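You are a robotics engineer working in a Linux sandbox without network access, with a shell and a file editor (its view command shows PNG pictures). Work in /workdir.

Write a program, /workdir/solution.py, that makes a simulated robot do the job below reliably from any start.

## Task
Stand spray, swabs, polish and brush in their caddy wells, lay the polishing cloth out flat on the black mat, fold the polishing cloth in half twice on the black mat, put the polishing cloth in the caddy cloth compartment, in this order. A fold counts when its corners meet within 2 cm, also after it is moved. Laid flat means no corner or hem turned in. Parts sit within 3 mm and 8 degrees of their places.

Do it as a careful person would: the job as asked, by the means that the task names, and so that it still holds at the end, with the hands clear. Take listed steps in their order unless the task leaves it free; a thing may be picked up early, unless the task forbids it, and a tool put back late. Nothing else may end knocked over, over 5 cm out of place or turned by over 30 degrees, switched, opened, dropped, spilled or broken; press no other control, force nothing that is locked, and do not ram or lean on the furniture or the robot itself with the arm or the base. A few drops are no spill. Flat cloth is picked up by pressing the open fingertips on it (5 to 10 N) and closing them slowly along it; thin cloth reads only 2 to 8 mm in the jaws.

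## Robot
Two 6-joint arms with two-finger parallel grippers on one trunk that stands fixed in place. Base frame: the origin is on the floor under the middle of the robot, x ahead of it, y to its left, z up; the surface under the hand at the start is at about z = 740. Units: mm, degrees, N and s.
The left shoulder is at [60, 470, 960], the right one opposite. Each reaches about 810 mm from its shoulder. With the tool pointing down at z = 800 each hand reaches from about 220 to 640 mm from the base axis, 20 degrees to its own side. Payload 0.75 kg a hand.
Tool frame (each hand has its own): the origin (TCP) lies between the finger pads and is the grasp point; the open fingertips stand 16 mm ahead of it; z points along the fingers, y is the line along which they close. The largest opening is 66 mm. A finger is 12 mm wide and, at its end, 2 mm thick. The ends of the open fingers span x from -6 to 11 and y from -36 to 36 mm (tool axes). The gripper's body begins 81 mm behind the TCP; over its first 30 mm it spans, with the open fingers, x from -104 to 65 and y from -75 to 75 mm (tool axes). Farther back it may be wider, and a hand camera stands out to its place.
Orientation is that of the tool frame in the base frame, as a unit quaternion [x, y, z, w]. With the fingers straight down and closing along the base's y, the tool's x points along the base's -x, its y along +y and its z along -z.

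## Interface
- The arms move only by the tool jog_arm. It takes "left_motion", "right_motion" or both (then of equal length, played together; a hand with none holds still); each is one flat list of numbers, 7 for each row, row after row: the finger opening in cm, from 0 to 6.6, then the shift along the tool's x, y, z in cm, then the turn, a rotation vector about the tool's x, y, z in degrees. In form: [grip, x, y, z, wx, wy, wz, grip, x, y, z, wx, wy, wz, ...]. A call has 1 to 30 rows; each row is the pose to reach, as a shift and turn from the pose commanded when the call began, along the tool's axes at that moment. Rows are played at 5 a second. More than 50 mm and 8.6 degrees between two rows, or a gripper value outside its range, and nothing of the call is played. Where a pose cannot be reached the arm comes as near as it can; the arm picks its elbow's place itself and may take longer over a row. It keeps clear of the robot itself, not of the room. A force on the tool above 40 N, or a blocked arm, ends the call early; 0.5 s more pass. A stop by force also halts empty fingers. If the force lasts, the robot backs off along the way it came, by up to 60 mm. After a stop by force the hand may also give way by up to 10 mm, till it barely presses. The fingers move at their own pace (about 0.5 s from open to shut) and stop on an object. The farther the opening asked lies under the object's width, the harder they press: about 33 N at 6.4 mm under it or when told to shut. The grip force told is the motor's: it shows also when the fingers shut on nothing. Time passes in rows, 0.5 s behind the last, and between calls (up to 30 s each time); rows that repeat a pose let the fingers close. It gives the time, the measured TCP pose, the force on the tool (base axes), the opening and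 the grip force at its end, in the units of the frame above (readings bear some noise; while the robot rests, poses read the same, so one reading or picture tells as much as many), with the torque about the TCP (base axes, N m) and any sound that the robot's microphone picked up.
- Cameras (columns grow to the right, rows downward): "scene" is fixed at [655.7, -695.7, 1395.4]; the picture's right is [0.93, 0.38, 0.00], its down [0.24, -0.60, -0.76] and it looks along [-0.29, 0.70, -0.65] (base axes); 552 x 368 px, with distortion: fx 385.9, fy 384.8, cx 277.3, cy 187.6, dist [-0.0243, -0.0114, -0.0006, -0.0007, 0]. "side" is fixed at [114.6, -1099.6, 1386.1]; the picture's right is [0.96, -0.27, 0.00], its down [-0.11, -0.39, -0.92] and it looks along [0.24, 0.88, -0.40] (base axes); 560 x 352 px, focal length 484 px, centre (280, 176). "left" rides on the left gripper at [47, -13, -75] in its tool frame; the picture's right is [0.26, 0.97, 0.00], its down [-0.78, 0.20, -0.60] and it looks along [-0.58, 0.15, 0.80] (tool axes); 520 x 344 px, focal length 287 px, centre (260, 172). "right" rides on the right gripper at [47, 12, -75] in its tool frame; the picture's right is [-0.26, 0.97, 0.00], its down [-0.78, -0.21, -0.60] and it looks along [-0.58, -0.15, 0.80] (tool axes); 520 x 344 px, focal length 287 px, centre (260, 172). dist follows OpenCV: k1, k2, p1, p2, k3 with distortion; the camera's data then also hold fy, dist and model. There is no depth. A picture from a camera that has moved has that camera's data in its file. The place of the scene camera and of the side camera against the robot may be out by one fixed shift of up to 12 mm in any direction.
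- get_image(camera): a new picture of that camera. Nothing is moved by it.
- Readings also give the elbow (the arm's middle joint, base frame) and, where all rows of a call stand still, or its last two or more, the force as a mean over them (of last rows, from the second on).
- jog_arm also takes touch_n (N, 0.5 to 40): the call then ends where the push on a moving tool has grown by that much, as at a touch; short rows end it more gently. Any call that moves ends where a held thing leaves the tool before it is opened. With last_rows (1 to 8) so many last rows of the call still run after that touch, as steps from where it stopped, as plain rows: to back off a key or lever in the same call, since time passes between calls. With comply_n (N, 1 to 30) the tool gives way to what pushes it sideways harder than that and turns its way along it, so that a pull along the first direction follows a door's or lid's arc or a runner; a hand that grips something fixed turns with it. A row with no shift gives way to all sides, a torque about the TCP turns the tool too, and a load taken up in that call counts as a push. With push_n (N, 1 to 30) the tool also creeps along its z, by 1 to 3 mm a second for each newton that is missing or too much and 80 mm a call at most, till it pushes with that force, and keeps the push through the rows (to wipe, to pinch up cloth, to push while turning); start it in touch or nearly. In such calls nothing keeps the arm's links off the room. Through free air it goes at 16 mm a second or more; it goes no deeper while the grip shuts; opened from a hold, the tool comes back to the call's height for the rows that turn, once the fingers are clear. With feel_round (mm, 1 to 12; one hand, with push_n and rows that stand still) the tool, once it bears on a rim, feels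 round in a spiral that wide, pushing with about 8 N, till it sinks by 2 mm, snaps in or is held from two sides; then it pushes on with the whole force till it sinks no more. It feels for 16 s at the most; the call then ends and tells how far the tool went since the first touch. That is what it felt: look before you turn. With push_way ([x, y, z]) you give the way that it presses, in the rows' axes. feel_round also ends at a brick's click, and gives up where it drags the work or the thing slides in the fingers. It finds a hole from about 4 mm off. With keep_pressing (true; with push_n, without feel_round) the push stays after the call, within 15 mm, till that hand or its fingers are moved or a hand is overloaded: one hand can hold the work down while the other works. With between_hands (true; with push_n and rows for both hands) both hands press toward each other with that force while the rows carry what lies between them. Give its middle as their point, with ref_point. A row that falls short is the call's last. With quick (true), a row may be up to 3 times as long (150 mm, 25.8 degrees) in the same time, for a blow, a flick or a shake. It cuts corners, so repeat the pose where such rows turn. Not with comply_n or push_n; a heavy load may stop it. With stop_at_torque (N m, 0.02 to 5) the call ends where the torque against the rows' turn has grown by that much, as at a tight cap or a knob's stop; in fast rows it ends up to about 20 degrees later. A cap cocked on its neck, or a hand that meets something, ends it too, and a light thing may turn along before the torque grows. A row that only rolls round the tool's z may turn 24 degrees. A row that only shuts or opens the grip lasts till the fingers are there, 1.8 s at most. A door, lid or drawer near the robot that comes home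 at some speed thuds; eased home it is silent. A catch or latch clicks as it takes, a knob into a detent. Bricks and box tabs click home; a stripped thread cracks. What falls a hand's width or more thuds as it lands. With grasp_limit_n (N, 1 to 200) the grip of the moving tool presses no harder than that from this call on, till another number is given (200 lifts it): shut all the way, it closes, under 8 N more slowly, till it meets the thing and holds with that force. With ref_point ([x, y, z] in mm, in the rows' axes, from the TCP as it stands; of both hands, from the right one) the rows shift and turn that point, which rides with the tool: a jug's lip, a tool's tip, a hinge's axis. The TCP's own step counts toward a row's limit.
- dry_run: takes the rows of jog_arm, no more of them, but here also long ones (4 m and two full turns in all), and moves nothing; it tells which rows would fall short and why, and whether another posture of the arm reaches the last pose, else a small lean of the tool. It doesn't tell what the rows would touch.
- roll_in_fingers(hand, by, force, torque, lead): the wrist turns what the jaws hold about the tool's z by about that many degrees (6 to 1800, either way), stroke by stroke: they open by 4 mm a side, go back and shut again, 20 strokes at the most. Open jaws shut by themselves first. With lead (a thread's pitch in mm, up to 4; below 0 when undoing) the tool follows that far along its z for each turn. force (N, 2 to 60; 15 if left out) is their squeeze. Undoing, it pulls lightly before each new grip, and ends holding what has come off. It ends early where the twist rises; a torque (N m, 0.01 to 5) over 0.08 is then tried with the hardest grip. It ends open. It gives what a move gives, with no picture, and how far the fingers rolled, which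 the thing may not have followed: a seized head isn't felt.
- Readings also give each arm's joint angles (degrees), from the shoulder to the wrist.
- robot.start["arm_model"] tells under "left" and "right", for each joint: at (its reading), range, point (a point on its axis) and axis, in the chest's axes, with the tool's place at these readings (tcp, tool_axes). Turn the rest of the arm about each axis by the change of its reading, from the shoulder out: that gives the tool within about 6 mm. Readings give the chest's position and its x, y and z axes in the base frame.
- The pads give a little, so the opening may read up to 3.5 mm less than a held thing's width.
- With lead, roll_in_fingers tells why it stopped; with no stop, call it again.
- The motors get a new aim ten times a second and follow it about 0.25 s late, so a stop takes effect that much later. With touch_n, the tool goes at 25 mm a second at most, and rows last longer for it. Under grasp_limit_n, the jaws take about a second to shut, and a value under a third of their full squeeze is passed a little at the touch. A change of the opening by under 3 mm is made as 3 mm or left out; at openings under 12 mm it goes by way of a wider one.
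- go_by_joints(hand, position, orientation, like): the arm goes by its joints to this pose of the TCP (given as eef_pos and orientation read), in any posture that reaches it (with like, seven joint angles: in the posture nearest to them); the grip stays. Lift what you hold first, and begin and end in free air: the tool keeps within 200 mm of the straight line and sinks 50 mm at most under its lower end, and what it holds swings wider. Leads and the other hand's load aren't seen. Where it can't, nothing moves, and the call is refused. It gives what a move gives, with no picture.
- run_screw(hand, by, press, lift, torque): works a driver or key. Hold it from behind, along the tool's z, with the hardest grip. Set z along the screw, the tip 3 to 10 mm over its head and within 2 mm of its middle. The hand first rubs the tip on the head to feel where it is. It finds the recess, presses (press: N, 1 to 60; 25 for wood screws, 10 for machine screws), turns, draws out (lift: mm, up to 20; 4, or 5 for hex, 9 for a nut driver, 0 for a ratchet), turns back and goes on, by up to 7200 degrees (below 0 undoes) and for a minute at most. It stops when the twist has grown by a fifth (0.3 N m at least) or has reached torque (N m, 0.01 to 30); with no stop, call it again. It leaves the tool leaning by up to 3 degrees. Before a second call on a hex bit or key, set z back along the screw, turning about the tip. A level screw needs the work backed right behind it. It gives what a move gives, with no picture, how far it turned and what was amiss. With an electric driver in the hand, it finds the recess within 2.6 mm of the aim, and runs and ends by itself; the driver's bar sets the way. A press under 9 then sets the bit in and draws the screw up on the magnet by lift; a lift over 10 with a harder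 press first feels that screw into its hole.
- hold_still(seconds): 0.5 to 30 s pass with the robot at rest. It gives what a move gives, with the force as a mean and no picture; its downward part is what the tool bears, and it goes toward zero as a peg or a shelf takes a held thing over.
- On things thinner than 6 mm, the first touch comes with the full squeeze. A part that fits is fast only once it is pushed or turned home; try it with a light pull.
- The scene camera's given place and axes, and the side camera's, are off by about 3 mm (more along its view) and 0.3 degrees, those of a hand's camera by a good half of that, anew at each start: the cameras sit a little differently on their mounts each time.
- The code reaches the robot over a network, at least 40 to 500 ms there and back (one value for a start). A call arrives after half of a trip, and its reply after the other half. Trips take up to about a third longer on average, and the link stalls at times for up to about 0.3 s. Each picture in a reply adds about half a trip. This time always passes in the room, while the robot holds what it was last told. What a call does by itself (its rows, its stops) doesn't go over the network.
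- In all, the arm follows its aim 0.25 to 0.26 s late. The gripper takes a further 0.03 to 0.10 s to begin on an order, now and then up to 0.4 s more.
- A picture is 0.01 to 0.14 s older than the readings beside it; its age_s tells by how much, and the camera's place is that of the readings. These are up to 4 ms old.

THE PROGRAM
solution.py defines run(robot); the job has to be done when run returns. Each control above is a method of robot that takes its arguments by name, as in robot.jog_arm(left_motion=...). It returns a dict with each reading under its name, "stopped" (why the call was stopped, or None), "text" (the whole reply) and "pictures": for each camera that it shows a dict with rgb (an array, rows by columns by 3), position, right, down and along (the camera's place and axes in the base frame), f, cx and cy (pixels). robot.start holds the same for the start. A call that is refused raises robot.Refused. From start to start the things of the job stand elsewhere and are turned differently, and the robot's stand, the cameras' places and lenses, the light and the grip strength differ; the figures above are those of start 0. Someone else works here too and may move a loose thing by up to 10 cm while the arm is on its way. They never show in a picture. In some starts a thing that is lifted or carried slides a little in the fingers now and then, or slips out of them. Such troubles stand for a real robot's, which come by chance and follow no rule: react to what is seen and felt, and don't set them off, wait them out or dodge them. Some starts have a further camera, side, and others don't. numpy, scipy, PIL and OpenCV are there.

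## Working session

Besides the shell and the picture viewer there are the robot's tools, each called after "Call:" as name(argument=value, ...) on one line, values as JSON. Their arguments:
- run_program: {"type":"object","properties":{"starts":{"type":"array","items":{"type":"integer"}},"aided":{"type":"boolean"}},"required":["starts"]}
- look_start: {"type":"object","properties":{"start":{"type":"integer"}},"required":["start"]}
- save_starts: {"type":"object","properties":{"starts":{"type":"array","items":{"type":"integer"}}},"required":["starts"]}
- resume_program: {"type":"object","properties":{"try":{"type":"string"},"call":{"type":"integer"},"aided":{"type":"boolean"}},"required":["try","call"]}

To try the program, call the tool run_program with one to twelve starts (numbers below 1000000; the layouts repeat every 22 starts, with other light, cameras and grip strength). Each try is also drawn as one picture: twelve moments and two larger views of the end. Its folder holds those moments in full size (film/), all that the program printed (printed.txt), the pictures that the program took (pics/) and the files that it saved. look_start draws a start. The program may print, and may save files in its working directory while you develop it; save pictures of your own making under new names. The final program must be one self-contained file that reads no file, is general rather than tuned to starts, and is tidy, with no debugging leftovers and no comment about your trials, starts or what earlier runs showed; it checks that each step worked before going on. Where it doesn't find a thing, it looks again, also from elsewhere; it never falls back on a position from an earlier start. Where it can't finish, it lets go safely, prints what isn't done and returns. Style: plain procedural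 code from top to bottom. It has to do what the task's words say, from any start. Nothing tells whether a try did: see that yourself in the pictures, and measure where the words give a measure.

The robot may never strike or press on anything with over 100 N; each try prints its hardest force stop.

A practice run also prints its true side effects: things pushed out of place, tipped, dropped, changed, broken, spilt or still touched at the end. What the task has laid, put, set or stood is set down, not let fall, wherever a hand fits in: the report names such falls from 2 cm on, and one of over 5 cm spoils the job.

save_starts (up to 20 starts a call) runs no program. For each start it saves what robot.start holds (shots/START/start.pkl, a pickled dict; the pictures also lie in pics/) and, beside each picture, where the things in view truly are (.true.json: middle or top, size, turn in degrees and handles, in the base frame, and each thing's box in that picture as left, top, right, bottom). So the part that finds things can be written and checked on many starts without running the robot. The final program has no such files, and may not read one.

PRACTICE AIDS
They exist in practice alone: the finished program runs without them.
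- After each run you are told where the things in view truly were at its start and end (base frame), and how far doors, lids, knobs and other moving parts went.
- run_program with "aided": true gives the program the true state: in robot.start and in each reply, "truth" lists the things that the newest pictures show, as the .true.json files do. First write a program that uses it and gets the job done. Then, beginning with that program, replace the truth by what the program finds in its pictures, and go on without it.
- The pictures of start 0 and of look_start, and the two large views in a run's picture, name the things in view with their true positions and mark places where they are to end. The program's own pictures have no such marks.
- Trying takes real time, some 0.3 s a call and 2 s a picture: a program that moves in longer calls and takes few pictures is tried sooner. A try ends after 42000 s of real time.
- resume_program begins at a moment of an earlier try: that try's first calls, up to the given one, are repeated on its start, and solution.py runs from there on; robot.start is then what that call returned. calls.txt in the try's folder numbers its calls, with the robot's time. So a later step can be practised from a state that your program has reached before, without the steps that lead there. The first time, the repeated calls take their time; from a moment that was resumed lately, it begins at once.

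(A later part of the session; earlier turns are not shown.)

```bash
cd /workdir && ls runs | tail -30 && ls runs/053_start1000 && cmp solution.py dev/final_053.py && echo same
```

```text
051_start957
051_start968
051_start970
051_start979
051_start990
051_start992
052_start22001
052_start22003
052_start22004
052_start22005
052_start22008
052_start22010
052_start22012
052_start22014
052_start22016
052_start22019
052_start22020
052_start22021
053_start1000
053_start1001
053_start1002
053_start1003
053_start1004
053_start1005
053_start1006
053_start1007
053_start1008
053_start1009
053_start1010
053_start1011
calls.txt
film
film.png
pics
printed.txt
solution.py
same
```

```bash
cd /workdir && cat dev/sum.py; cat dev/q2.py; wc -l src/*.py
```

```text
"""sum.py rundirs: one line per cloth step (env X = more line kinds)"""
import sys,re,os
for d in sorted(sys.argv[1:],key=lambda d:(d.split('_')[0],int(d.split('start')[-1].strip('/')))):
    L=open(d+'/dbg.txt').read().split('\n')
    v=[l[l.index('{'):].replace("'",'').replace(': ','=').replace(', ',',') for l in L if '] variant' in l]
    out=f"== {d[5:]} {v[0] if v else ''} {L[-2]} {L[-4][-60:] if 'Error' in L[-4] or 'Unfin' in L[-4] else ''}"; on=False
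    for l in L:
        l=re.sub(r'np\.float64\(([-\d.]+)\)',r'\1',l)
        if '] SEE ' in l: on=True; out+='\n '+l[1:l.index(' ')]+' '+l[l.index('SEE')+4:l.index('|')+1]
        elif on and l.startswith('[') and '] ' in l:
            w=l[l.index(']')+2:].strip()
            if w.startswith('REPLY'):
                w='LOST'+re.search(r'\((\w)',w)[1] if 'held thing left' in w else 'OOR' if 'out of reach' in w else w[6:50]
                if not out.endswith(w+';'): out+=' '+w+';'
            elif w.startswith('corners'): pass
            elif w.split()[0] in ('shut','thick','TRY')+tuple(os.environ.get('X','').split()) or (w.startswith('shifts') and 'None' in w):
                out+=' '+w.replace(', ',',').replace('  ',' ')[:110]+';'
            elif w.startswith('wiped'): out+=' '+w[:7]+';'
    print(out)
"""q2.py rundirs: e (upper-lower), g (inner-outer), t at hang, lay, fold 2, stow"""
import sys,re,numpy as np
A={}
E=lambda c:np.r_[(c[1]+c[2]-c[0]-c[3])/2,(c[2]+c[3]-c[0]-c[1])/2,np.linalg.norm(c[:,None]-c,axis=-1).max()]
for d in sorted(sys.argv[1:]):
    L=open(d+'/dbg.txt').read().split('\n'); row=None
    v=[l[l.index('{'):].replace("'",'').replace(': ','=').replace(', ',',') for l in L if '] variant' in l][0]
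    for l in L:
        c=re.findall(r'\((-?\d+),(-?\d+),(-?\d+)\)',l); w=l[l.find(']')+2:]
        if w.startswith('half'):
            if row: break
            row=[]
        if len(c)==4 and row is not None and len(row)<4 and w.startswith(('hang','lay','SEE fold2','SEE stow')): row.append(E(np.array(c,int)))
    if row: A.setdefault(v,[]).append((d[5:8]+'_'+d.split('start')[-1],row+[np.full(7,np.nan)]*(4-len(row))))
f=lambda row:' | '.join('e%+3.0f,%+3.0f,%+3.0f g%+3.0f,%+3.0f,%+3.0f D%2.0f'%tuple(r) for r in row)
for v,rows in A.items():
    print(v)
    for n,row in rows: print(' %-8s'%n,f(row))
    print(' median  ',f(np.nanmedian([r for _,r in rows],0)))
  604 src/a_core.py
  369 src/b_bottles.py
  400 src/c_hands.py
  139 src/c_see.py
  481 src/d_cloth.py
   26 src/z_main.py
 2019 total
```

View /workdir/runs/053_start1002/film.png

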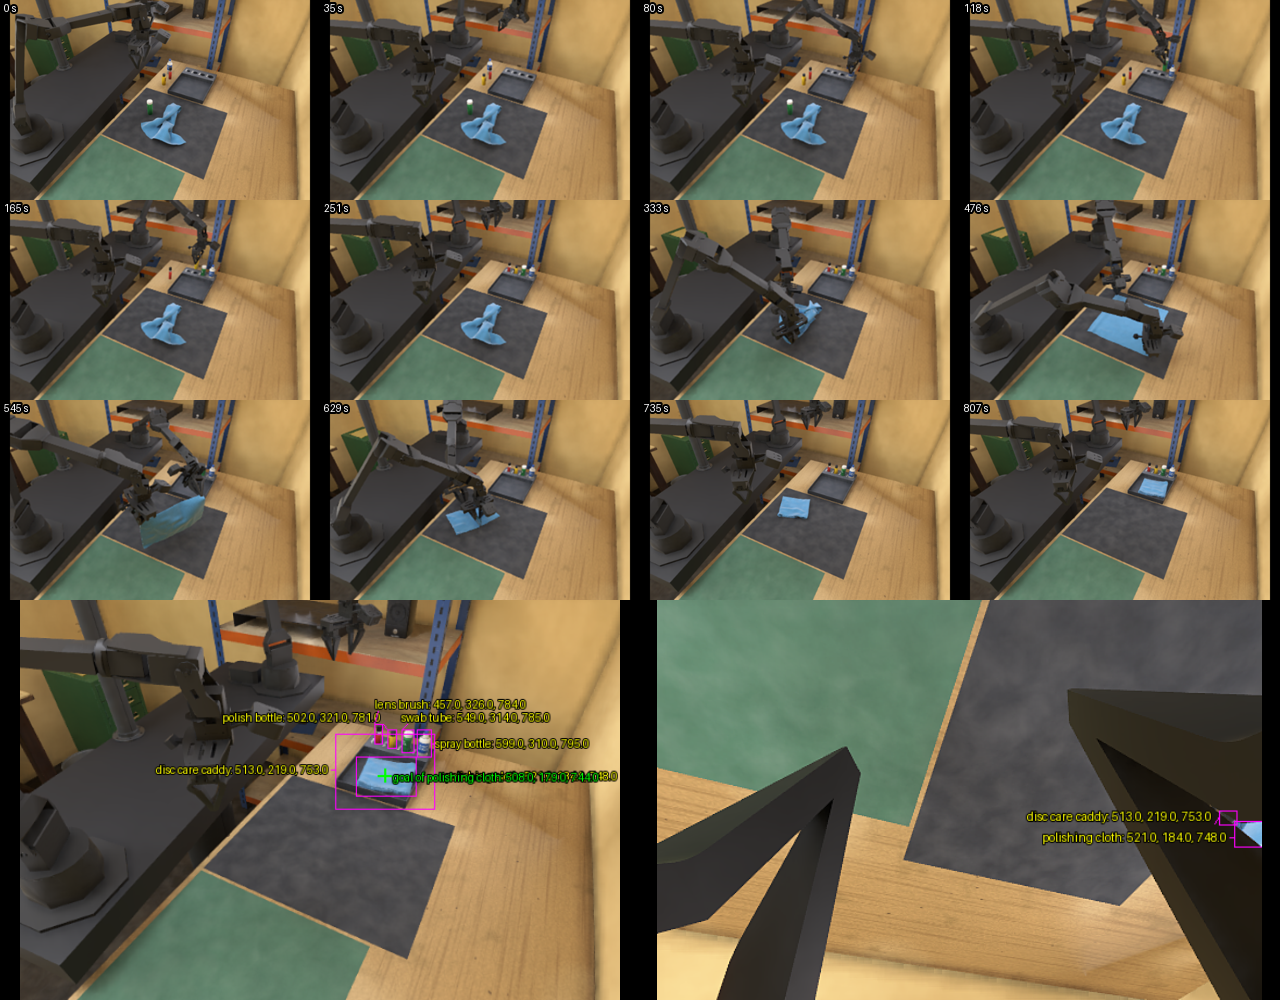

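```bash
cd /workdir && ls runs/053_start1002/film runs/053_start1002/pics | head -120; cat runs/053_start1002/printed.txt; tail -5 runs/053_start1002/calls.txt; cat dev/orth2.py; cat dev/picat.py
```

```text
runs/053_start1002/film:
00_0s.png
01_35s.png
02_80s.png
03_118s.png
04_165s.png
05_251s.png
06_333s.png
07_476s.png
08_545s.png
09_629s.png
10_735s.png
11_807s.png

runs/053_start1002/pics:
000_left.json
000_left.png
000_right.json
000_right.png
000_scene.json
000_scene.png
000_side.json
000_side.png
002_scene.json
002_scene.png
004_left.json
004_left.png
007_left.json
007_left.png
009_left.json
009_left.png
013_right.json
013_right.png
015_right.json
015_right.png
018_right.json
018_right.png
021_left.json
021_left.png
024_left.json
024_left.png
026_left.json
026_left.png
029_left.json
029_left.png
031_left.json
031_left.png
033_left.json
033_left.png
036_left.json
036_left.png
038_left.json
038_left.png
040_left.json
040_left.png
043_left.json
043_left.png
046_left.json
046_left.png
061_left.json
061_left.png
066_left.json
066_left.png
069_left.json
069_left.png
086_left.json
086_left.png
089_left.json
089_left.png
093_left.json
093_left.png
111_left.json
111_left.png
118_left.json
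118_left.png
123_left.json
123_left.png
141_left.json
141_left.png
143_left.json
143_left.png
147_left.json
147_left.png
163_left.json
163_left.png
168_left.json
168_left.png
173_left.json
173_left.png
190_left.json
190_left.png
193_left.json
193_left.png
196_left.json
196_left.png
209_left.json
209_left.png
214_left.json
214_left.png
220_left.json
220_left.png
235_left.json
235_left.png
237_scene.json
237_scene.png
239_left.json
239_left.png
241_left.json
241_left.png
244_right.json
244_right.png
246_right.json
246_right.png
250_right.json
250_right.png
276_scene.json
276_scene.png
278_left.json
278_left.png
280_left.json
543 800.9 s get_image
544 802.4 s jog_arm
545 802.7 s get_image
546 805.8 s jog_arm
547 807.4 s jog_arm
"""orth2.py out cols half scale run:call ... : enhanced top-down picture from the 4 hand pictures before that call"""
import sys,glob,re,cv2,numpy as np
sys.path.insert(0,'/workdir/dev'); from replay import *
G={'dbg':lambda *a:0}; exec(open('/workdir/src/a_core.py').read()+open('/workdir/src/c_see.py').read(),G)
out,cols,half,scale=sys.argv[1:5]; half=float(half); scale=float(scale); tiles=[]; cache={}
for a in sys.argv[5:]:
    name,calls=a.split(':'); d='/workdir/runs/'+name.replace('_','_start',1)
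    for call in map(int,calls.split(',')):
        vs=list(views_of(d,G,('left','right'),span=(call-16,call)))[-4:]
        t=next((v[3]['polishing cloth'] for v in vs if 'polishing cloth' in v[3]),None)
        c=np.array(t['centre'][:2]) if t else G['frame']('mat')[:2]
        grid=G['table_grid'](c,(half,half),1/scale)[::-1,::-1]; acc=0; ws=0
        for _,v,_,_ in vs:
            px=G['project'](v,G['at'](grid,742)); w=G['sample'](cv2.distanceTransform(np.pad(v.free,1).astype(np.uint8),cv2.DIST_L2,3)[1:-1,1:-1],px).clip(0,40)**2
            im=np.stack([G['sample'](v.rgb[...,k],px) for k in (2,1,0)],-1); m_=(G['sample'](G['cloth_colour'](v),px)>0.5)&(w>0)
            if m_.sum()>100:
                L=im.mean(2); bg=cv2.GaussianBlur(L*m_,(0,0),25*scale)/(cv2.GaussianBlur(m_*1.0,(0,0),25*scale)+1e-6); e=np.clip(170+(L/(bg+1)-1)*500,40,255); im=np.where(m_[...,None],np.stack([e,e*0.9,e*0.7],-1),im*0.6)
            acc=acc+im*w[...,None]; ws=ws+w
        im=np.ascontiguousarray((acc/(ws[...,None]+1e-6)).astype(np.uint8))
        for i,p in enumerate(t['own_corners'] if t else []):
            q=(int((c[1]+half-p[1])*scale),int((c[0]+half-p[0])*scale)); cv2.circle(im,q,2,(0,0,255),-1); cv2.putText(im,f'{i}:{p[2]-740:.0f}',q,0,0.4,(0,0,255),1)
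        cv2.putText(im,f"{name} {call} {t and t['lies_open']}",(4,14),0,0.5,(0,255,255),1); tiles.append(im)
cols=int(cols); tiles+=[tiles[0]*0]*(-len(tiles)%cols)
cv2.imwrite(out,np.vstack([np.hstack(tiles[i:i+cols]) for i in range(0,len(tiles),cols)]))
import cv2,glob,pickle,numpy as np
def pics(d):
    st,LOG,_=pickle.load(open(d+'/log.pkl','rb'))
    idx=[i+1 for i,(n,kw,r) in enumerate(LOG) if n=='get_image']
    P=sorted((p for p in glob.glob(d+'/pics/*.png') if not p.split('/')[-1].startswith('000_')),key=lambda p:int(p.split('/')[-1].split('_')[0]))
    return dict(zip(idx,P))
def marks(d,word):
    return [int(l[1:l.index(' ')]) for l in open(d+'/dbg.txt') if word in l]
```

```bash
cd /workdir && sed -n 1,600p solution.py
```

```text
"""Stands four bottles in their caddy wells, then spreads, folds and stows the polishing cloth.

Lengths are in mm and angles in radians unless a name says otherwise. Poses are true poses in the
base frame: the arms' joint offsets are estimated from the edges of the mat and the caddy.
"""
from itertools import permutations, product, takewhile
from types import SimpleNamespace

import cv2
import numpy as np
from scipy.ndimage import gaussian_filter1d, map_coordinates, maximum_filter1d
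from scipy.spatial.transform import Rotation

HANDS = ("left", "right")
UP = np.array([0.0, 0.0, 1.0])
TABLE = 740.0
OPEN = 66.0
TIP = 16.0
SHOULDER = {"left": np.array([60.0, 470.0, 960.0]), "right": np.array([60.0, -470.0, 960.0])}
UPPER_ARM = np.array([59.55, 0.0, 300.0])
FOREARM = 300.0
WRIST_TO_TCP = 200.0
REACH = 588.0
TRUNK_FRONT, TRUNK_SIDE, TRUNK_TOP = 226.0, 300.0, 1045.0
HAND_CAMERA = {"left": (np.array([47.0, -13.0, -75.0]), np.array([-0.577, 0.154, 0.802])),
               "right": (np.array([47.0, 13.0, -75.0]), np.array([-0.577, -0.154, 0.802]))}

MAT_HALF = np.array([235.0, 198.0])
CADDY_HALF = np.array([102.0, 142.0])
CADDY_TOP = TABLE + 26.0
CADDY_FLOOR = TABLE + 4.0
COMPARTMENT = np.array([0.0, -40.0])
# x, y and radius of each well in the caddy's frame
WELLS = {"spray": (73.5, 99.4, 16.35), "swabs": (23.5, 99.4, 13.45),
         "polish": (-24.3, 99.4, 12.5), "brush": (-69.15, 99.4, 9.5)}

# Layout of the estimated state: per hand six joint offsets and the camera's turn and shift,
# the scene camera's turn and shift, and x, y and yaw of the mat and of the caddy.
SLOT = {"left": slice(0, 12), "right": slice(12, 24), "scene": slice(24, 30),
        "mat": slice(30, 33), "caddy": slice(33, 36)}
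HAND_SIGMA = np.r_[[0.017] * 3, [0.045] * 3, [0.003] * 3, [1.5] * 3]
STATE_SIGMA = np.r_[HAND_SIGMA, HAND_SIGMA, [0.006] * 3, [7.0] * 3, [15.0, 15.0, 0.04] * 2]
JOINT_PLAY = 0.002

S = SimpleNamespace()


class Unfinished(Exception):
    """A step could not be done."""


# ---------------------------------------------------------------- geometry

def rot(vector):
    return Rotation.from_rotvec(vector).as_matrix()


def rotvec(matrix):
    return Rotation.from_matrix(matrix).as_rotvec()


def rz(a):
    return np.array([[np.cos(a), -np.sin(a), 0], [np.sin(a), np.cos(a), 0], [0, 0, 1]])


def ry(a):
    return np.array([[np.cos(a), 0, np.sin(a)], [0, 1, 0], [-np.sin(a), 0, np.cos(a)]])


def norm(v):
    return np.linalg.norm(v, axis=-1)


def unit(v):
    return v / (norm(v)[..., None] + 1e-9)


def heading(v):
    return np.arctan2(v[1], v[0])


def direction(a):
    return np.array([np.cos(a), np.sin(a)])


def wrap(a):
    return (a + np.pi) % (2 * np.pi) - np.pi


def ramp(value, low, high):
    return np.clip((value - low) / (high - low), 0, 1)


def at(xy, z):
    xy = np.asarray(xy, float)[..., :2]
    return np.concatenate([xy, np.broadcast_to(z, xy.shape[:-1])[..., None]], -1)


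def from_frame(origin, xy):
    return np.asarray(xy, float) @ rz(origin[2])[:2, :2].T + origin[:2]


def to_frame(origin, xy):
    """A place in the frame whose x, y and yaw are given as origin."""
    return (np.asarray(xy, float)[..., :2] - origin[:2]) @ rz(origin[2])[:2, :2]


def frame(body):
    return S.x[SLOT[body]]


def tool_axes(yaw, lean=0.0):
    """Fingers down, leaning towards the heading yaw and closing level, across that heading."""
    return rz(yaw) @ ry(np.pi - lean)


def outward(hand, point):
    """The heading from the hand's shoulder to a point."""
    return heading(point[:2] - SHOULDER[hand][:2])


def tipped(axes, way, angle):
    """Tips the fingers towards the heading way."""
    return rot(angle * np.array([np.sin(way), -np.cos(way), 0])) @ axes


def leaning(hand, point, yaw, lean):
    """Fingers closing across the heading yaw, then leaning away from the shoulder."""
    return tipped(tool_axes(yaw), outward(hand, point), lean)


def forward(hand, q):
    upper = rz(q[0]) @ ry(q[1])
    fore = upper @ ry(q[2])
    axes = fore @ rz(q[3]) @ ry(q[4]) @ rz(q[5])
    return SHOULDER[hand] + upper @ UPPER_ARM + FOREARM * fore[:, 2] + WRIST_TO_TCP * axes[:, 2], axes


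def inverse(hand, p, axes):
    wrist = p - WRIST_TO_TCP * axes[:, 2] - SHOULDER[hand]
    a, b, d = norm(UPPER_ARM), FOREARM, norm(wrist)
    slope = np.arctan2(norm(wrist[:2]), wrist[2])
    upper = slope - np.arccos(np.clip((a * a + d * d - b * b) / (2 * a * d), -1, 1))
    fore = slope + np.arccos(np.clip((b * b + d * d - a * a) / (2 * b * d), -1, 1))
    shoulder = upper - np.arctan2(UPPER_ARM[0], UPPER_ARM[2])
    rest = (rz(heading(wrist)) @ ry(fore)).T @ axes
    roll = wrap(2 * heading(rest[:, 2])) / 2
    rest = rz(-roll) @ rest
    return np.array([heading(wrist), shoulder, fore - shoulder, roll,
                     np.arctan2(rest[0, 2], rest[2, 2]), np.arctan2(rest[1, 0], rest[1, 1])])


def reachable(hand, p, axes):
    """The pose lies well inside the arm's range and away from the stretched wrist."""
    if not 190 < norm(p - WRIST_TO_TCP * axes[:, 2] - SHOULDER[hand]) < REACH:
        return False
    q = np.degrees(inverse(hand, p, axes))
    p, axes = as_read(hand, p, axes)
    x, y, z = p - WRIST_TO_TCP * axes[:, 2]
    at_trunk = x < TRUNK_FRONT and abs(y) < TRUNK_SIDE and z < TRUNK_TOP
    return not at_trunk and q[1] < 66 and 10 < q[4] < 118 and abs(q[3]) < 70 and abs(q[5]) < 160


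def offset_pose(hand, q, offsets, p, axes):
    """Carries a pose that rides on the hand along with a change of the joint angles q."""
    (p0, axes0), (p1, axes1) = forward(hand, q), forward(hand, q + offsets)
    turn = axes1 @ axes0.T
    return p1 + turn @ (p - p0), turn @ axes


# ---------------------------------------------------------------- moving the arms

def joints(hand):
    q = np.radians(S.reading[hand + "_joint angles"])[[0, 1, 3, 4, 5, 6]]
    return q * [-1, 1, 1, -1, 1, -1] if hand == "left" else q


def pose(hand):
    """Where the tool truly is."""
    axes = Rotation.from_quat(S.reading[hand + "_orientation"]).as_matrix()
    return offset_pose(hand, joints(hand), S.x[SLOT[hand]][:6], np.array(S.reading[hand + "_eef_pos"]), axes)


def as_read(hand, p, axes):
    return offset_pose(hand, inverse(hand, p, axes), -S.x[SLOT[hand]][:6], p, axes)


def aim(hand):
    """The true pose that the present command stands for."""
    p, axes = S.command[hand]
    return offset_pose(hand, inverse(hand, p, axes), S.x[SLOT[hand]][:6], p, axes)


def rebase(hand, gain=1.0, turn_gain=0.0):
    """Takes a share of the tool's lag behind its command into the following moves."""
    p, axes = S.command[hand]
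    read_axes = Rotation.from_quat(S.reading[hand + "_orientation"]).as_matrix()
    S.command[hand] = (p + gain * (np.array(S.reading[hand + "_eef_pos"]) - p),
                       rot(turn_gain * rotvec(read_axes @ axes.T)) @ axes)


def grip_width(hand):
    return S.reading[hand + "_grip_width"]


def play(rows, **options):
    """Plays rows of (position, axes, opening) for each hand; returns why it stopped, or None."""
    for first in range(0, max(map(len, rows.values())), 30):
        motions, last = {}, {}
        for hand, poses in rows.items():
            p0, axes0 = S.command[hand]
            motion = []
            for p, axes, opening in poses[first:first + 30]:
                p, axes = as_read(hand, p, axes)
                motion += [opening / 10, *(axes0.T @ (p - p0) / 10), *np.degrees(rotvec(axes0.T @ axes))]
                last[hand] = (p, axes), opening
            motions[hand + "_motion"] = [float(v) for v in motion]
        S.reading = S.robot.jog_arm(**motions, **options)
        for hand in rows:
            S.command[hand], S.opening[hand] = last[hand]
            if S.reading["stopped"]:
                rebase(hand, 1.0, 1.0)
        if S.reading["stopped"]:
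            return S.reading["stopped"]
    return None


def move(paths, speed=200.0, openings=None, **options):
    """Moves one or both hands in step along straight lines through lists of (position, axes)."""
    rows = {hand: [] for hand in paths}
    now = {hand: aim(hand) for hand in paths}
    for goals in zip(*paths.values()):
        goals = dict(zip(paths, goals))
        turns = {hand: rotvec(goals[hand][1] @ now[hand][1].T) for hand in paths}
        count = max(max(norm(goals[hand][0] - now[hand][0]) / (speed / 5), norm(turns[hand]) / 0.125)
                    for hand in paths)
        for hand, (p, axes) in now.items():
            opening = float((openings or {}).get(hand, S.opening[hand]))
            for s in np.linspace(0, 1, int(count) + 2)[1:]:
                rows[hand].append((p + s * (goals[hand][0] - p), rot(s * turns[hand]) @ axes, opening))
        now = goals
    return play(rows, **options)


def go(hand, p, axes=None, speed=200.0, opening=None, **options):
    axes = aim(hand)[1] if axes is None else axes
    openings = None if opening is None else {hand: opening}
    return move({hand: [(np.asarray(p, float), axes)]}, speed, openings, **options)


def settle(goals, tolerance=1.5, tries=4):
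    """Works off the joints' friction until each hand is at its (position, axes)."""
    for _ in range(tries):
        if all(norm(pose(hand)[0] - goal[0]) < tolerance for hand, goal in goals.items()):
            break
        for hand in goals:
            rebase(hand, 0.85, 0.5)
        move({hand: [goal] for hand, goal in goals.items()})


def set_grip(hand, opening, rows=3, **options):
    play({hand: [(*aim(hand), opening)] * rows}, **options)


def travel(hand, p, axes, clear, speed=200.0, opening=None):
    """Goes to a pose by way of the height clear."""
    p0, axes0 = aim(hand)
    path = [(at(p0, clear), axes0)] if p0[2] < clear - 5 else []
    path += [(at(p, clear), axes)] if p[2] < clear - 5 else []
    stopped = move({hand: path + [(p, axes)]}, speed, None if opening is None else {hand: opening})
    if not stopped:
        rebase(hand, 0.4, 0.3)
    return stopped


def park(*hands):
    """Takes the empty hands back to their own sides, high above the table, and opens them."""
    paths = {}
    for hand in hands:
        p, axes = aim(hand)
        side = np.sign(SHOULDER[hand][1])
        inward = at(unit(SHOULDER[hand][:2] - p[:2]), 0) * 25 * (norm(SHOULDER[hand][:2] - p[:2]) > 500)
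        paths[hand] = [(at(p + inward, max(p[2], TABLE + 160)), axes),
                       (np.array([330.0, side * 340, TABLE + 290]), tool_axes(-side * 0.45))]
    move(paths, openings={hand: OPEN for hand in hands})


# ---------------------------------------------------------------- cameras

def finger_free(hand, opening, shape):
    """The pixels of a hand camera that its fingers do not cover."""
    a = np.array([263 - 1.45 * opening, 107 - 0.36 * opening])
    b = np.array([263 + 1.40 * opening, 107 + 0.35 * opening])
    shut = OPEN - opening
    fingers = [[a + [8, -8], [0, np.interp(opening, [40, 66], [104, 84])], [0, 344],
                [56 + 2.9 * shut, 344], a + [9, 30]],
               [b + [0, -9], [520, 208 - 0.27 * shut], [520, 344], [371 - 1.9 * shut, 344], b + [-19, 20]]]
    free = np.ones(shape, np.float32)
    for finger in fingers:
        cv2.fillPoly(free, [np.round(finger).astype(np.int32)], 0)
    return free if hand == "left" else np.ascontiguousarray(free[:, ::-1])


def make_view(name, picture):
    rgb = (picture["rgb"] * S.balance[name]).astype(np.float32)
    mean = rgb.mean(2) + 10
    view = SimpleNamespace(
        name=name, raw=picture["rgb"], rgb=rgb, light=mean, colourful=(rgb.max(2) - rgb.min(2)) / mean,
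        warm=(rgb[..., 0] - rgb[..., 2]) / mean, free=np.ones(mean.shape, np.float32),
        f=np.array([picture["f"], picture.get("fy", picture["f"])]),
        centre=np.array([picture["cx"], picture["cy"]]) - 0.5, dist=picture.get("dist", np.zeros(5)),
        given=(np.array(picture["position"], float), Rotation.from_matrix(
            np.array([picture["right"], picture["down"], picture["along"]]).T).as_matrix()))
    if name in HANDS:
        view.q = joints(name)
        view.free = finger_free(name, grip_width(name), mean.shape)
        if grip_width(name) > OPEN - 1:
            # the mounts vary, so pixels next to the grey fingers count only once they have shown a colour
            S.lit[name] = np.maximum(S.lit[name], view.free * (view.colourful > 0.45) * (mean > 100))
            view.free = np.maximum(cv2.erode(view.free, np.ones((33, 11))), cv2.erode(S.lit[name], np.ones((3, 3))))
    view.p, view.axes = camera_pose(view, S.x)
    return view


def camera_pose(view, x, play_in_joints=0.0):
    own = x[SLOT[view.name]]
    p, axes = view.given
    p, axes = p + axes @ own[-3:], axes @ rot(own[-6:-3])
    return offset_pose(view.name, view.q, own[:6] + play_in_joints, p, axes) if view.name in HANDS else (p, axes)


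def project(view, points, camera=None):
    p, axes = camera or (view.p, view.axes)
    local = (points - p) @ axes
    depth = np.maximum(local[..., 2], 1.0)
    x, y = local[..., 0] / depth, local[..., 1] / depth
    k1, k2, p1, p2, k3 = view.dist
    r = np.minimum(x * x + y * y, 1.5)
    radial = 1 + r * (k1 + r * (k2 + r * k3))
    return np.stack([x * radial + 2 * p1 * x * y + p2 * (r + 2 * x * x),
                     y * radial + p1 * (r + 2 * y * y) + 2 * p2 * x * y], -1) * view.f + view.centre


def sample(image, pixels, order=1):
    return map_coordinates(image, [pixels[..., 1], pixels[..., 0]], order=order, mode="constant")


def table_grid(centre, half, step):
    xs, ys = (np.arange(c - h, c + h + step / 2, step) for c, h in zip(centre, half))
    return np.stack(np.meshgrid(xs, ys, indexing="ij"), -1)


def view_pose(hand, target, distance, yaw=None, row=0.0):
    """The steepest reachable pose whose camera sees the target from this distance.

    row turns the line of sight from the picture's middle towards its top (radians).
    """
    place, along = HAND_CAMERA[hand]
    sight = place + distance * unit(along + row * np.array([0.78, 1.3 * -along[1], 0.6]))
    yaw = outward(hand, target) if yaw is None else yaw
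    for lean in np.radians(np.arange(-24, 40, 4)):
        axes = leaning(hand, target, yaw, lean)
        if reachable(hand, target - axes @ sight, axes):
            return target - axes @ sight, axes
    return None


# ---------------------------------------------------------------- mat, caddy and self-calibration

def outline(half, step):
    """Points on a rectangle's sides, with their outward normals."""
    points, normals = [], []
    for normal in np.array([[1.0, 0], [-1, 0], [0, 1], [0, -1]]):
        length = half @ np.abs(normal[::-1])
        for s in np.linspace(6 - length, length - 6, int(2 * length / step)):
            points.append(normal * half + s * normal[::-1])
            normals.append(normal)
    return np.array(points), np.array(normals)


def landmarks(view):
    """Edge points of mat, caddy and wells: rows of x, y, normal, z and kind (0 mat, 1 caddy, 2 well)."""
    points, normals = outline(MAT_HALF + 0.3, 10)
    rows = [np.c_[points, normals, np.full(len(points), TABLE), np.zeros(len(points))]]
    points, normals = outline(CADDY_HALF - 0.4, 7)
    wall_seen = ((to_frame(frame("caddy"), view.p) - points) * normals).sum(1) > 0
    rows.append(np.c_[points, normals, np.where(wall_seen, TABLE, CADDY_TOP), np.ones(len(points))])
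    normals = direction(np.arange(24) * np.pi / 12).T
    for name, (x, y, radius) in WELLS.items():
        if name not in S.filled:
            rows.append(np.c_[[x, y] + radius * normals, normals, np.full(24, CADDY_TOP), np.full(24, 2)])
    return np.vstack(rows if S.caddy_known else rows[:1])


def landmark_points(marks, x, shift=0.0):
    xy = marks[:, :2] + shift
    return at(np.where(marks[:, 5:] == 0, from_frame(x[SLOT["mat"]], xy), from_frame(x[SLOT["caddy"]], xy)),
              marks[:, 4])


def landmark_pixels(view, marks, x, camera):
    """The landmarks' pixels and their outward normals in the picture."""
    pixels = project(view, landmark_points(marks, x), camera)
    along = project(view, landmark_points(marks, x, marks[:, [3, 2]] * [-1, 1]), camera) - pixels
    return pixels, unit(along[:, ::-1] * [-1, 1])


def strongest_step(profiles, allowed, offsets, least):
    """Sub-pixel place of the best rising step in each profile (sampled at half pixels)."""
    climb = np.where(allowed, profiles[:, 8:-4] - profiles[:, 4:-8], 0)
    offsets = offsets[6:-6]
    peak = (climb >= np.roll(climb, 1, 1)) & (climb >= np.roll(climb, -1, 1))
    score = peak * np.minimum(climb, 3 * least + 0.2 * climb) * (1 - 0.5 * (offsets / offsets[-1]) ** 2)
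    best = score[:, 1:-1].argmax(1) + 1
    rows = np.arange(len(climb))
    a, b, c = climb[rows, best - 1], climb[rows, best], climb[rows, best + 1]
    found = (score[rows, best] > least) & (a > 0) & (c > 0)
    return found, offsets[best] + 0.5 * np.clip((a - c) / (2 * (a - 2 * b + c) - 1e-6), -0.5, 0.5)


def measure_landmarks(view, marks, x, camera, span):
    """Searches across each edge; returns which could be seen, which were found, and where."""
    pixels, normals = landmark_pixels(view, marks, x, camera)
    offsets = np.arange(-span - 3, span + 3.1, 0.5)
    lines = pixels[:, None] + normals[:, None] * offsets[:, None]
    kind = marks[:, 5:]
    red, light = sample(view.rgb[..., 0], lines), sample(view.light, lines)
    profiles = np.where(kind == 0, red, np.where(kind == 1, red - sample(view.rgb[..., 2], lines), 2 * light))
    free, grey = sample(view.free, lines) > 0.99, sample(view.colourful, lines) < 0.35
    outside = np.where(kind == 2, grey[:, 12:] & (light[:, 12:] < 190), sample(view.warm, lines)[:, 10:-2] > 0.15)
    found, shift = strongest_step(profiles, free[:, :-12] & free[:, 12:] & grey[:, :-12] & outside, offsets, 15)
    return free.all(1), found, pixels + normals * shift[:, None], normals


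def jacobian(function, x, steps):
    base = function(x)
    return base, np.array([(function(x + step) - base) / step.sum() for step in np.diag(steps)]).T


def robust_fit(residual, x, prior, covariance, noise, outlier, rounds=3):
    """Gauss-Newton fit with a Gaussian prior; returns the estimate and its covariance."""
    information = np.linalg.inv(covariance)
    steps = 0.01 * np.sqrt(np.diag(covariance))
    for _ in range(rounds):
        r, slope = jacobian(residual, x, steps)
        weighted = slope.T / (1 + (r / outlier) ** 2) / noise ** 2
        hessian = weighted @ slope + information
        x = x - np.linalg.solve(hessian, weighted @ r + information @ (x - prior))
    return x, np.linalg.inv(hessian)


def coarse_turn(view, marks):
    """The turn of a hand camera that best lays the landmarks on the picture's edges."""
    pixels, normals = landmark_pixels(view, marks, S.x, None)
    near = (np.abs(pixels - view.centre) < view.centre + 60).all(1) & (marks[:, 5] < 2)
    points, normals = landmark_points(marks, S.x)[near][::2], normals[near][::2]
    pivot = forward(view.name, view.q)[0]
    steps = np.radians(np.arange(-9, 9.1, 1.0))
    turns = np.stack(np.meshgrid(steps, steps, steps), -1).reshape(-1, 3)
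    pixels = project(view, (points - pivot) @ rot(turns) + pivot)
    colour = cv2.GaussianBlur(np.clip(view.warm, 0.1, 0.4) / 0.3, (0, 0), 2)
    grey = cv2.GaussianBlur((view.colourful < 0.3).astype(np.float32), (0, 0), 2)
    inner, outer = pixels - 3 * normals, pixels + 3 * normals
    fit = (sample(colour, outer, 0) - sample(colour, inner, 0)) * sample(grey, inner, 0) - 0.1
    score = (fit * sample(view.free, inner, 0) * sample(view.free, outer, 0)).sum(1) - 10 * norm(turns)
    turn = rot(turns[score.argmax()])
    return pivot + turn @ (view.p - pivot), turn @ view.axes


def calibrate(view):
    """Refines the state and the view's pose from the edges in it; notes whether they fit."""
    marks = landmarks(view)
    size = len(S.x)
    prior = np.r_[S.x, np.zeros(6)]
    covariance = np.diag(np.r_[np.zeros(size), np.full(6, JOINT_PLAY ** 2)])
    covariance[:size, :size] = S.covariance
    camera, spans = (view.p, view.axes), (7, 4, 2.5)
    if view.name not in S.calibrated:
        camera, spans = coarse_turn(view, marks) if view.name in HANDS else camera, (12, 7, 4, 2.5)
    x = prior
    for span in spans:
        seen, found, pixels, normals = measure_landmarks(view, marks, x, camera, span)

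        def residual(v):
            predicted = project(view, landmark_points(marks[found], v), camera_pose(view, v, v[size:]))
            return ((predicted - pixels[found]) * normals[found]).sum(1)

        if span == 12:
            x, _ = robust_fit(residual, x, prior, covariance, 4.0, 100.0, 2)
        x, fitted = robust_fit(residual, x, prior, covariance, span / 3, span / 5)
        camera = camera_pose(view, x, x[size:])
    good = found.copy()
    good[found] = np.abs(residual(x)) < 1.0
    view.caddy_edges = (good & (marks[:, 5] == 1)).sum()
    surprise = (x - prior) @ np.linalg.solve(covariance, x - prior)
    view.fits = good.sum() >= max(15, 0.3 * seen.sum()) and surprise < 60
    if view.fits:
        S.x, S.covariance = x[:size], fitted[:size, :size]
        view.p, view.axes = camera
        S.calibrated.add(view.name)
        if not S.caddy_known:
            balance_white(view)
    return view


def balance_white(view):
    """Takes the mat's grey as the camera's neutral colour."""
    pixels = project(view, at(from_frame(frame("mat"), table_grid((0, 0), MAT_HALF - 15, 10)), TABLE))
    pixels = pixels[(sample(view.free, pixels) > 0.99) & (sample(view.colourful, pixels) < 0.35)]
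    if len(pixels) > 50:
        grey = np.array([np.median(sample(view.rgb[..., k], pixels)) for k in range(3)])
        S.balance[view.name] = S.balance[view.name] * grey.mean() / grey


def snap(name):
    return make_view(name, S.robot.get_image(camera=name)["pictures"][name])


def look(name):
    return calibrate(snap(name))


def search_body(views, body):
    """Finds the mat or the caddy as a grey rectangle in coloured surroundings; returns x, y and yaw."""
    step = 4.0
    grid = table_grid((500, 50), (480, 640), step)
    half, z = (MAT_HALF, TABLE) if body == "mat" else (CADDY_HALF, CADDY_TOP - 10)
    total = sum(sample(view.free * np.clip((view.colourful - 0.3) / 0.1, -1, 1), project(view, at(grid, z)))
                for view in views)
    colour = np.clip(total, -1, 1).astype(np.float32)
    offsets = table_grid((0, 0), [step * int(norm(half) / step + 8)] * 2, step)
    best = (-np.inf, None)
    for yaw in np.radians(np.arange(-30, 31, 2)):
        beyond = (np.abs(to_frame(np.array([0, 0, yaw]), offsets)) - half).max(-1)
        kernel = 1.0 * ((beyond > 0) & (beyond < 16)) - 1.0 * ((beyond < 0) & (beyond > -16)) - 0.05 * (beyond < 0)
        score = cv2.filter2D(colour, -1, (kernel / np.abs(kernel).sum()).astype(np.float32),
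                             borderType=cv2.BORDER_CONSTANT)
        i, j = np.unravel_index(score.argmax(), score.shape)
        if score[i, j] > best[0]:
            best = (score[i, j], np.r_[grid[i, j], yaw])
    return best[1]


def loosen(body, place, yaw):
    """Widens the uncertainty of a body that may have moved."""
    S.covariance[SLOT[body], SLOT[body]] += np.diag(np.array([place, place, yaw]) ** 2)


def snap_at(hand, target, distance, yaw=None, row=0.0):
    """Takes a hand's camera to where it sees the target, or a place nearer to its shoulder."""
    inward = at(unit(SHOULDER[hand][:2] - target[:2]), 0)
    for shift in (0, 40, -40, 80, -80, 120, 160, 200, 260):
        goal = view_pose(hand, target + shift * inward, distance, yaw, row)
        if goal:
            travel(hand, *goal, clear=TABLE + 170)
            break
    return snap(hand)


def find_mat():
    """Finds the mat, and calibrates the cameras on its corners."""
    views = [snap("scene")]
    for _ in range(2):
        S.x[SLOT["mat"]] = search_body(views, "mat")
        if calibrate(views[0]).fits:
            break
        views = [snap("scene")] + [snap_at(hand, at((450, SHOULDER[hand][1] / 5), TABLE), 420) for hand in HANDS]
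        park(*HANDS)
    for hand in HANDS:
        side = np.sign(SHOULDER[hand][1])
        for xy, distance, turn in (((-170, 150), 330, 0.0), ((130, 150), 400, 0.5), ((-170, 150), 260, -0.7)):
            target = at(from_frame(frame("mat"), np.multiply(xy, [1, side])), TABLE)
            calibrate(snap_at(hand, target, distance, outward(hand, target) + side * turn))
        park(hand)
        if hand not in S.calibrated:
            raise Unfinished("the black mat was not found")


def find_caddy():
    """Finds the caddy beside the mat from three places above it."""
    S.caddy_known = False
    for distance in (380, 440):
        views = [snap_at("left", at(from_frame(frame("mat"), xy), TABLE), distance, row=row)
                 for xy, row in (((-60, 260), 0.1), ((60, 350), 0.25), ((-40, 430), 0.1))]
        S.x[SLOT["caddy"]] = search_body(views, "caddy")
        S.covariance[SLOT["caddy"]] = S.covariance[:, SLOT["caddy"]] = 0
        loosen("caddy", 8, 0.04)
        S.caddy_known = True
        if sum(calibrate(view).caddy_edges for view in views) > 50:
            return
        S.caddy_known = False
    raise Unfinished("the caddy was not found")


def begin(robot):
    S.robot, S.reading = robot, robot.start
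    S.x, S.covariance = np.zeros(len(STATE_SIGMA)), np.diag(STATE_SIGMA ** 2)
    S.command = {hand: pose(hand) for hand in HANDS}
    S.opening = {hand: OPEN for hand in HANDS}
    S.balance = {name: np.ones(3) for name in (*HANDS, "scene")}
```

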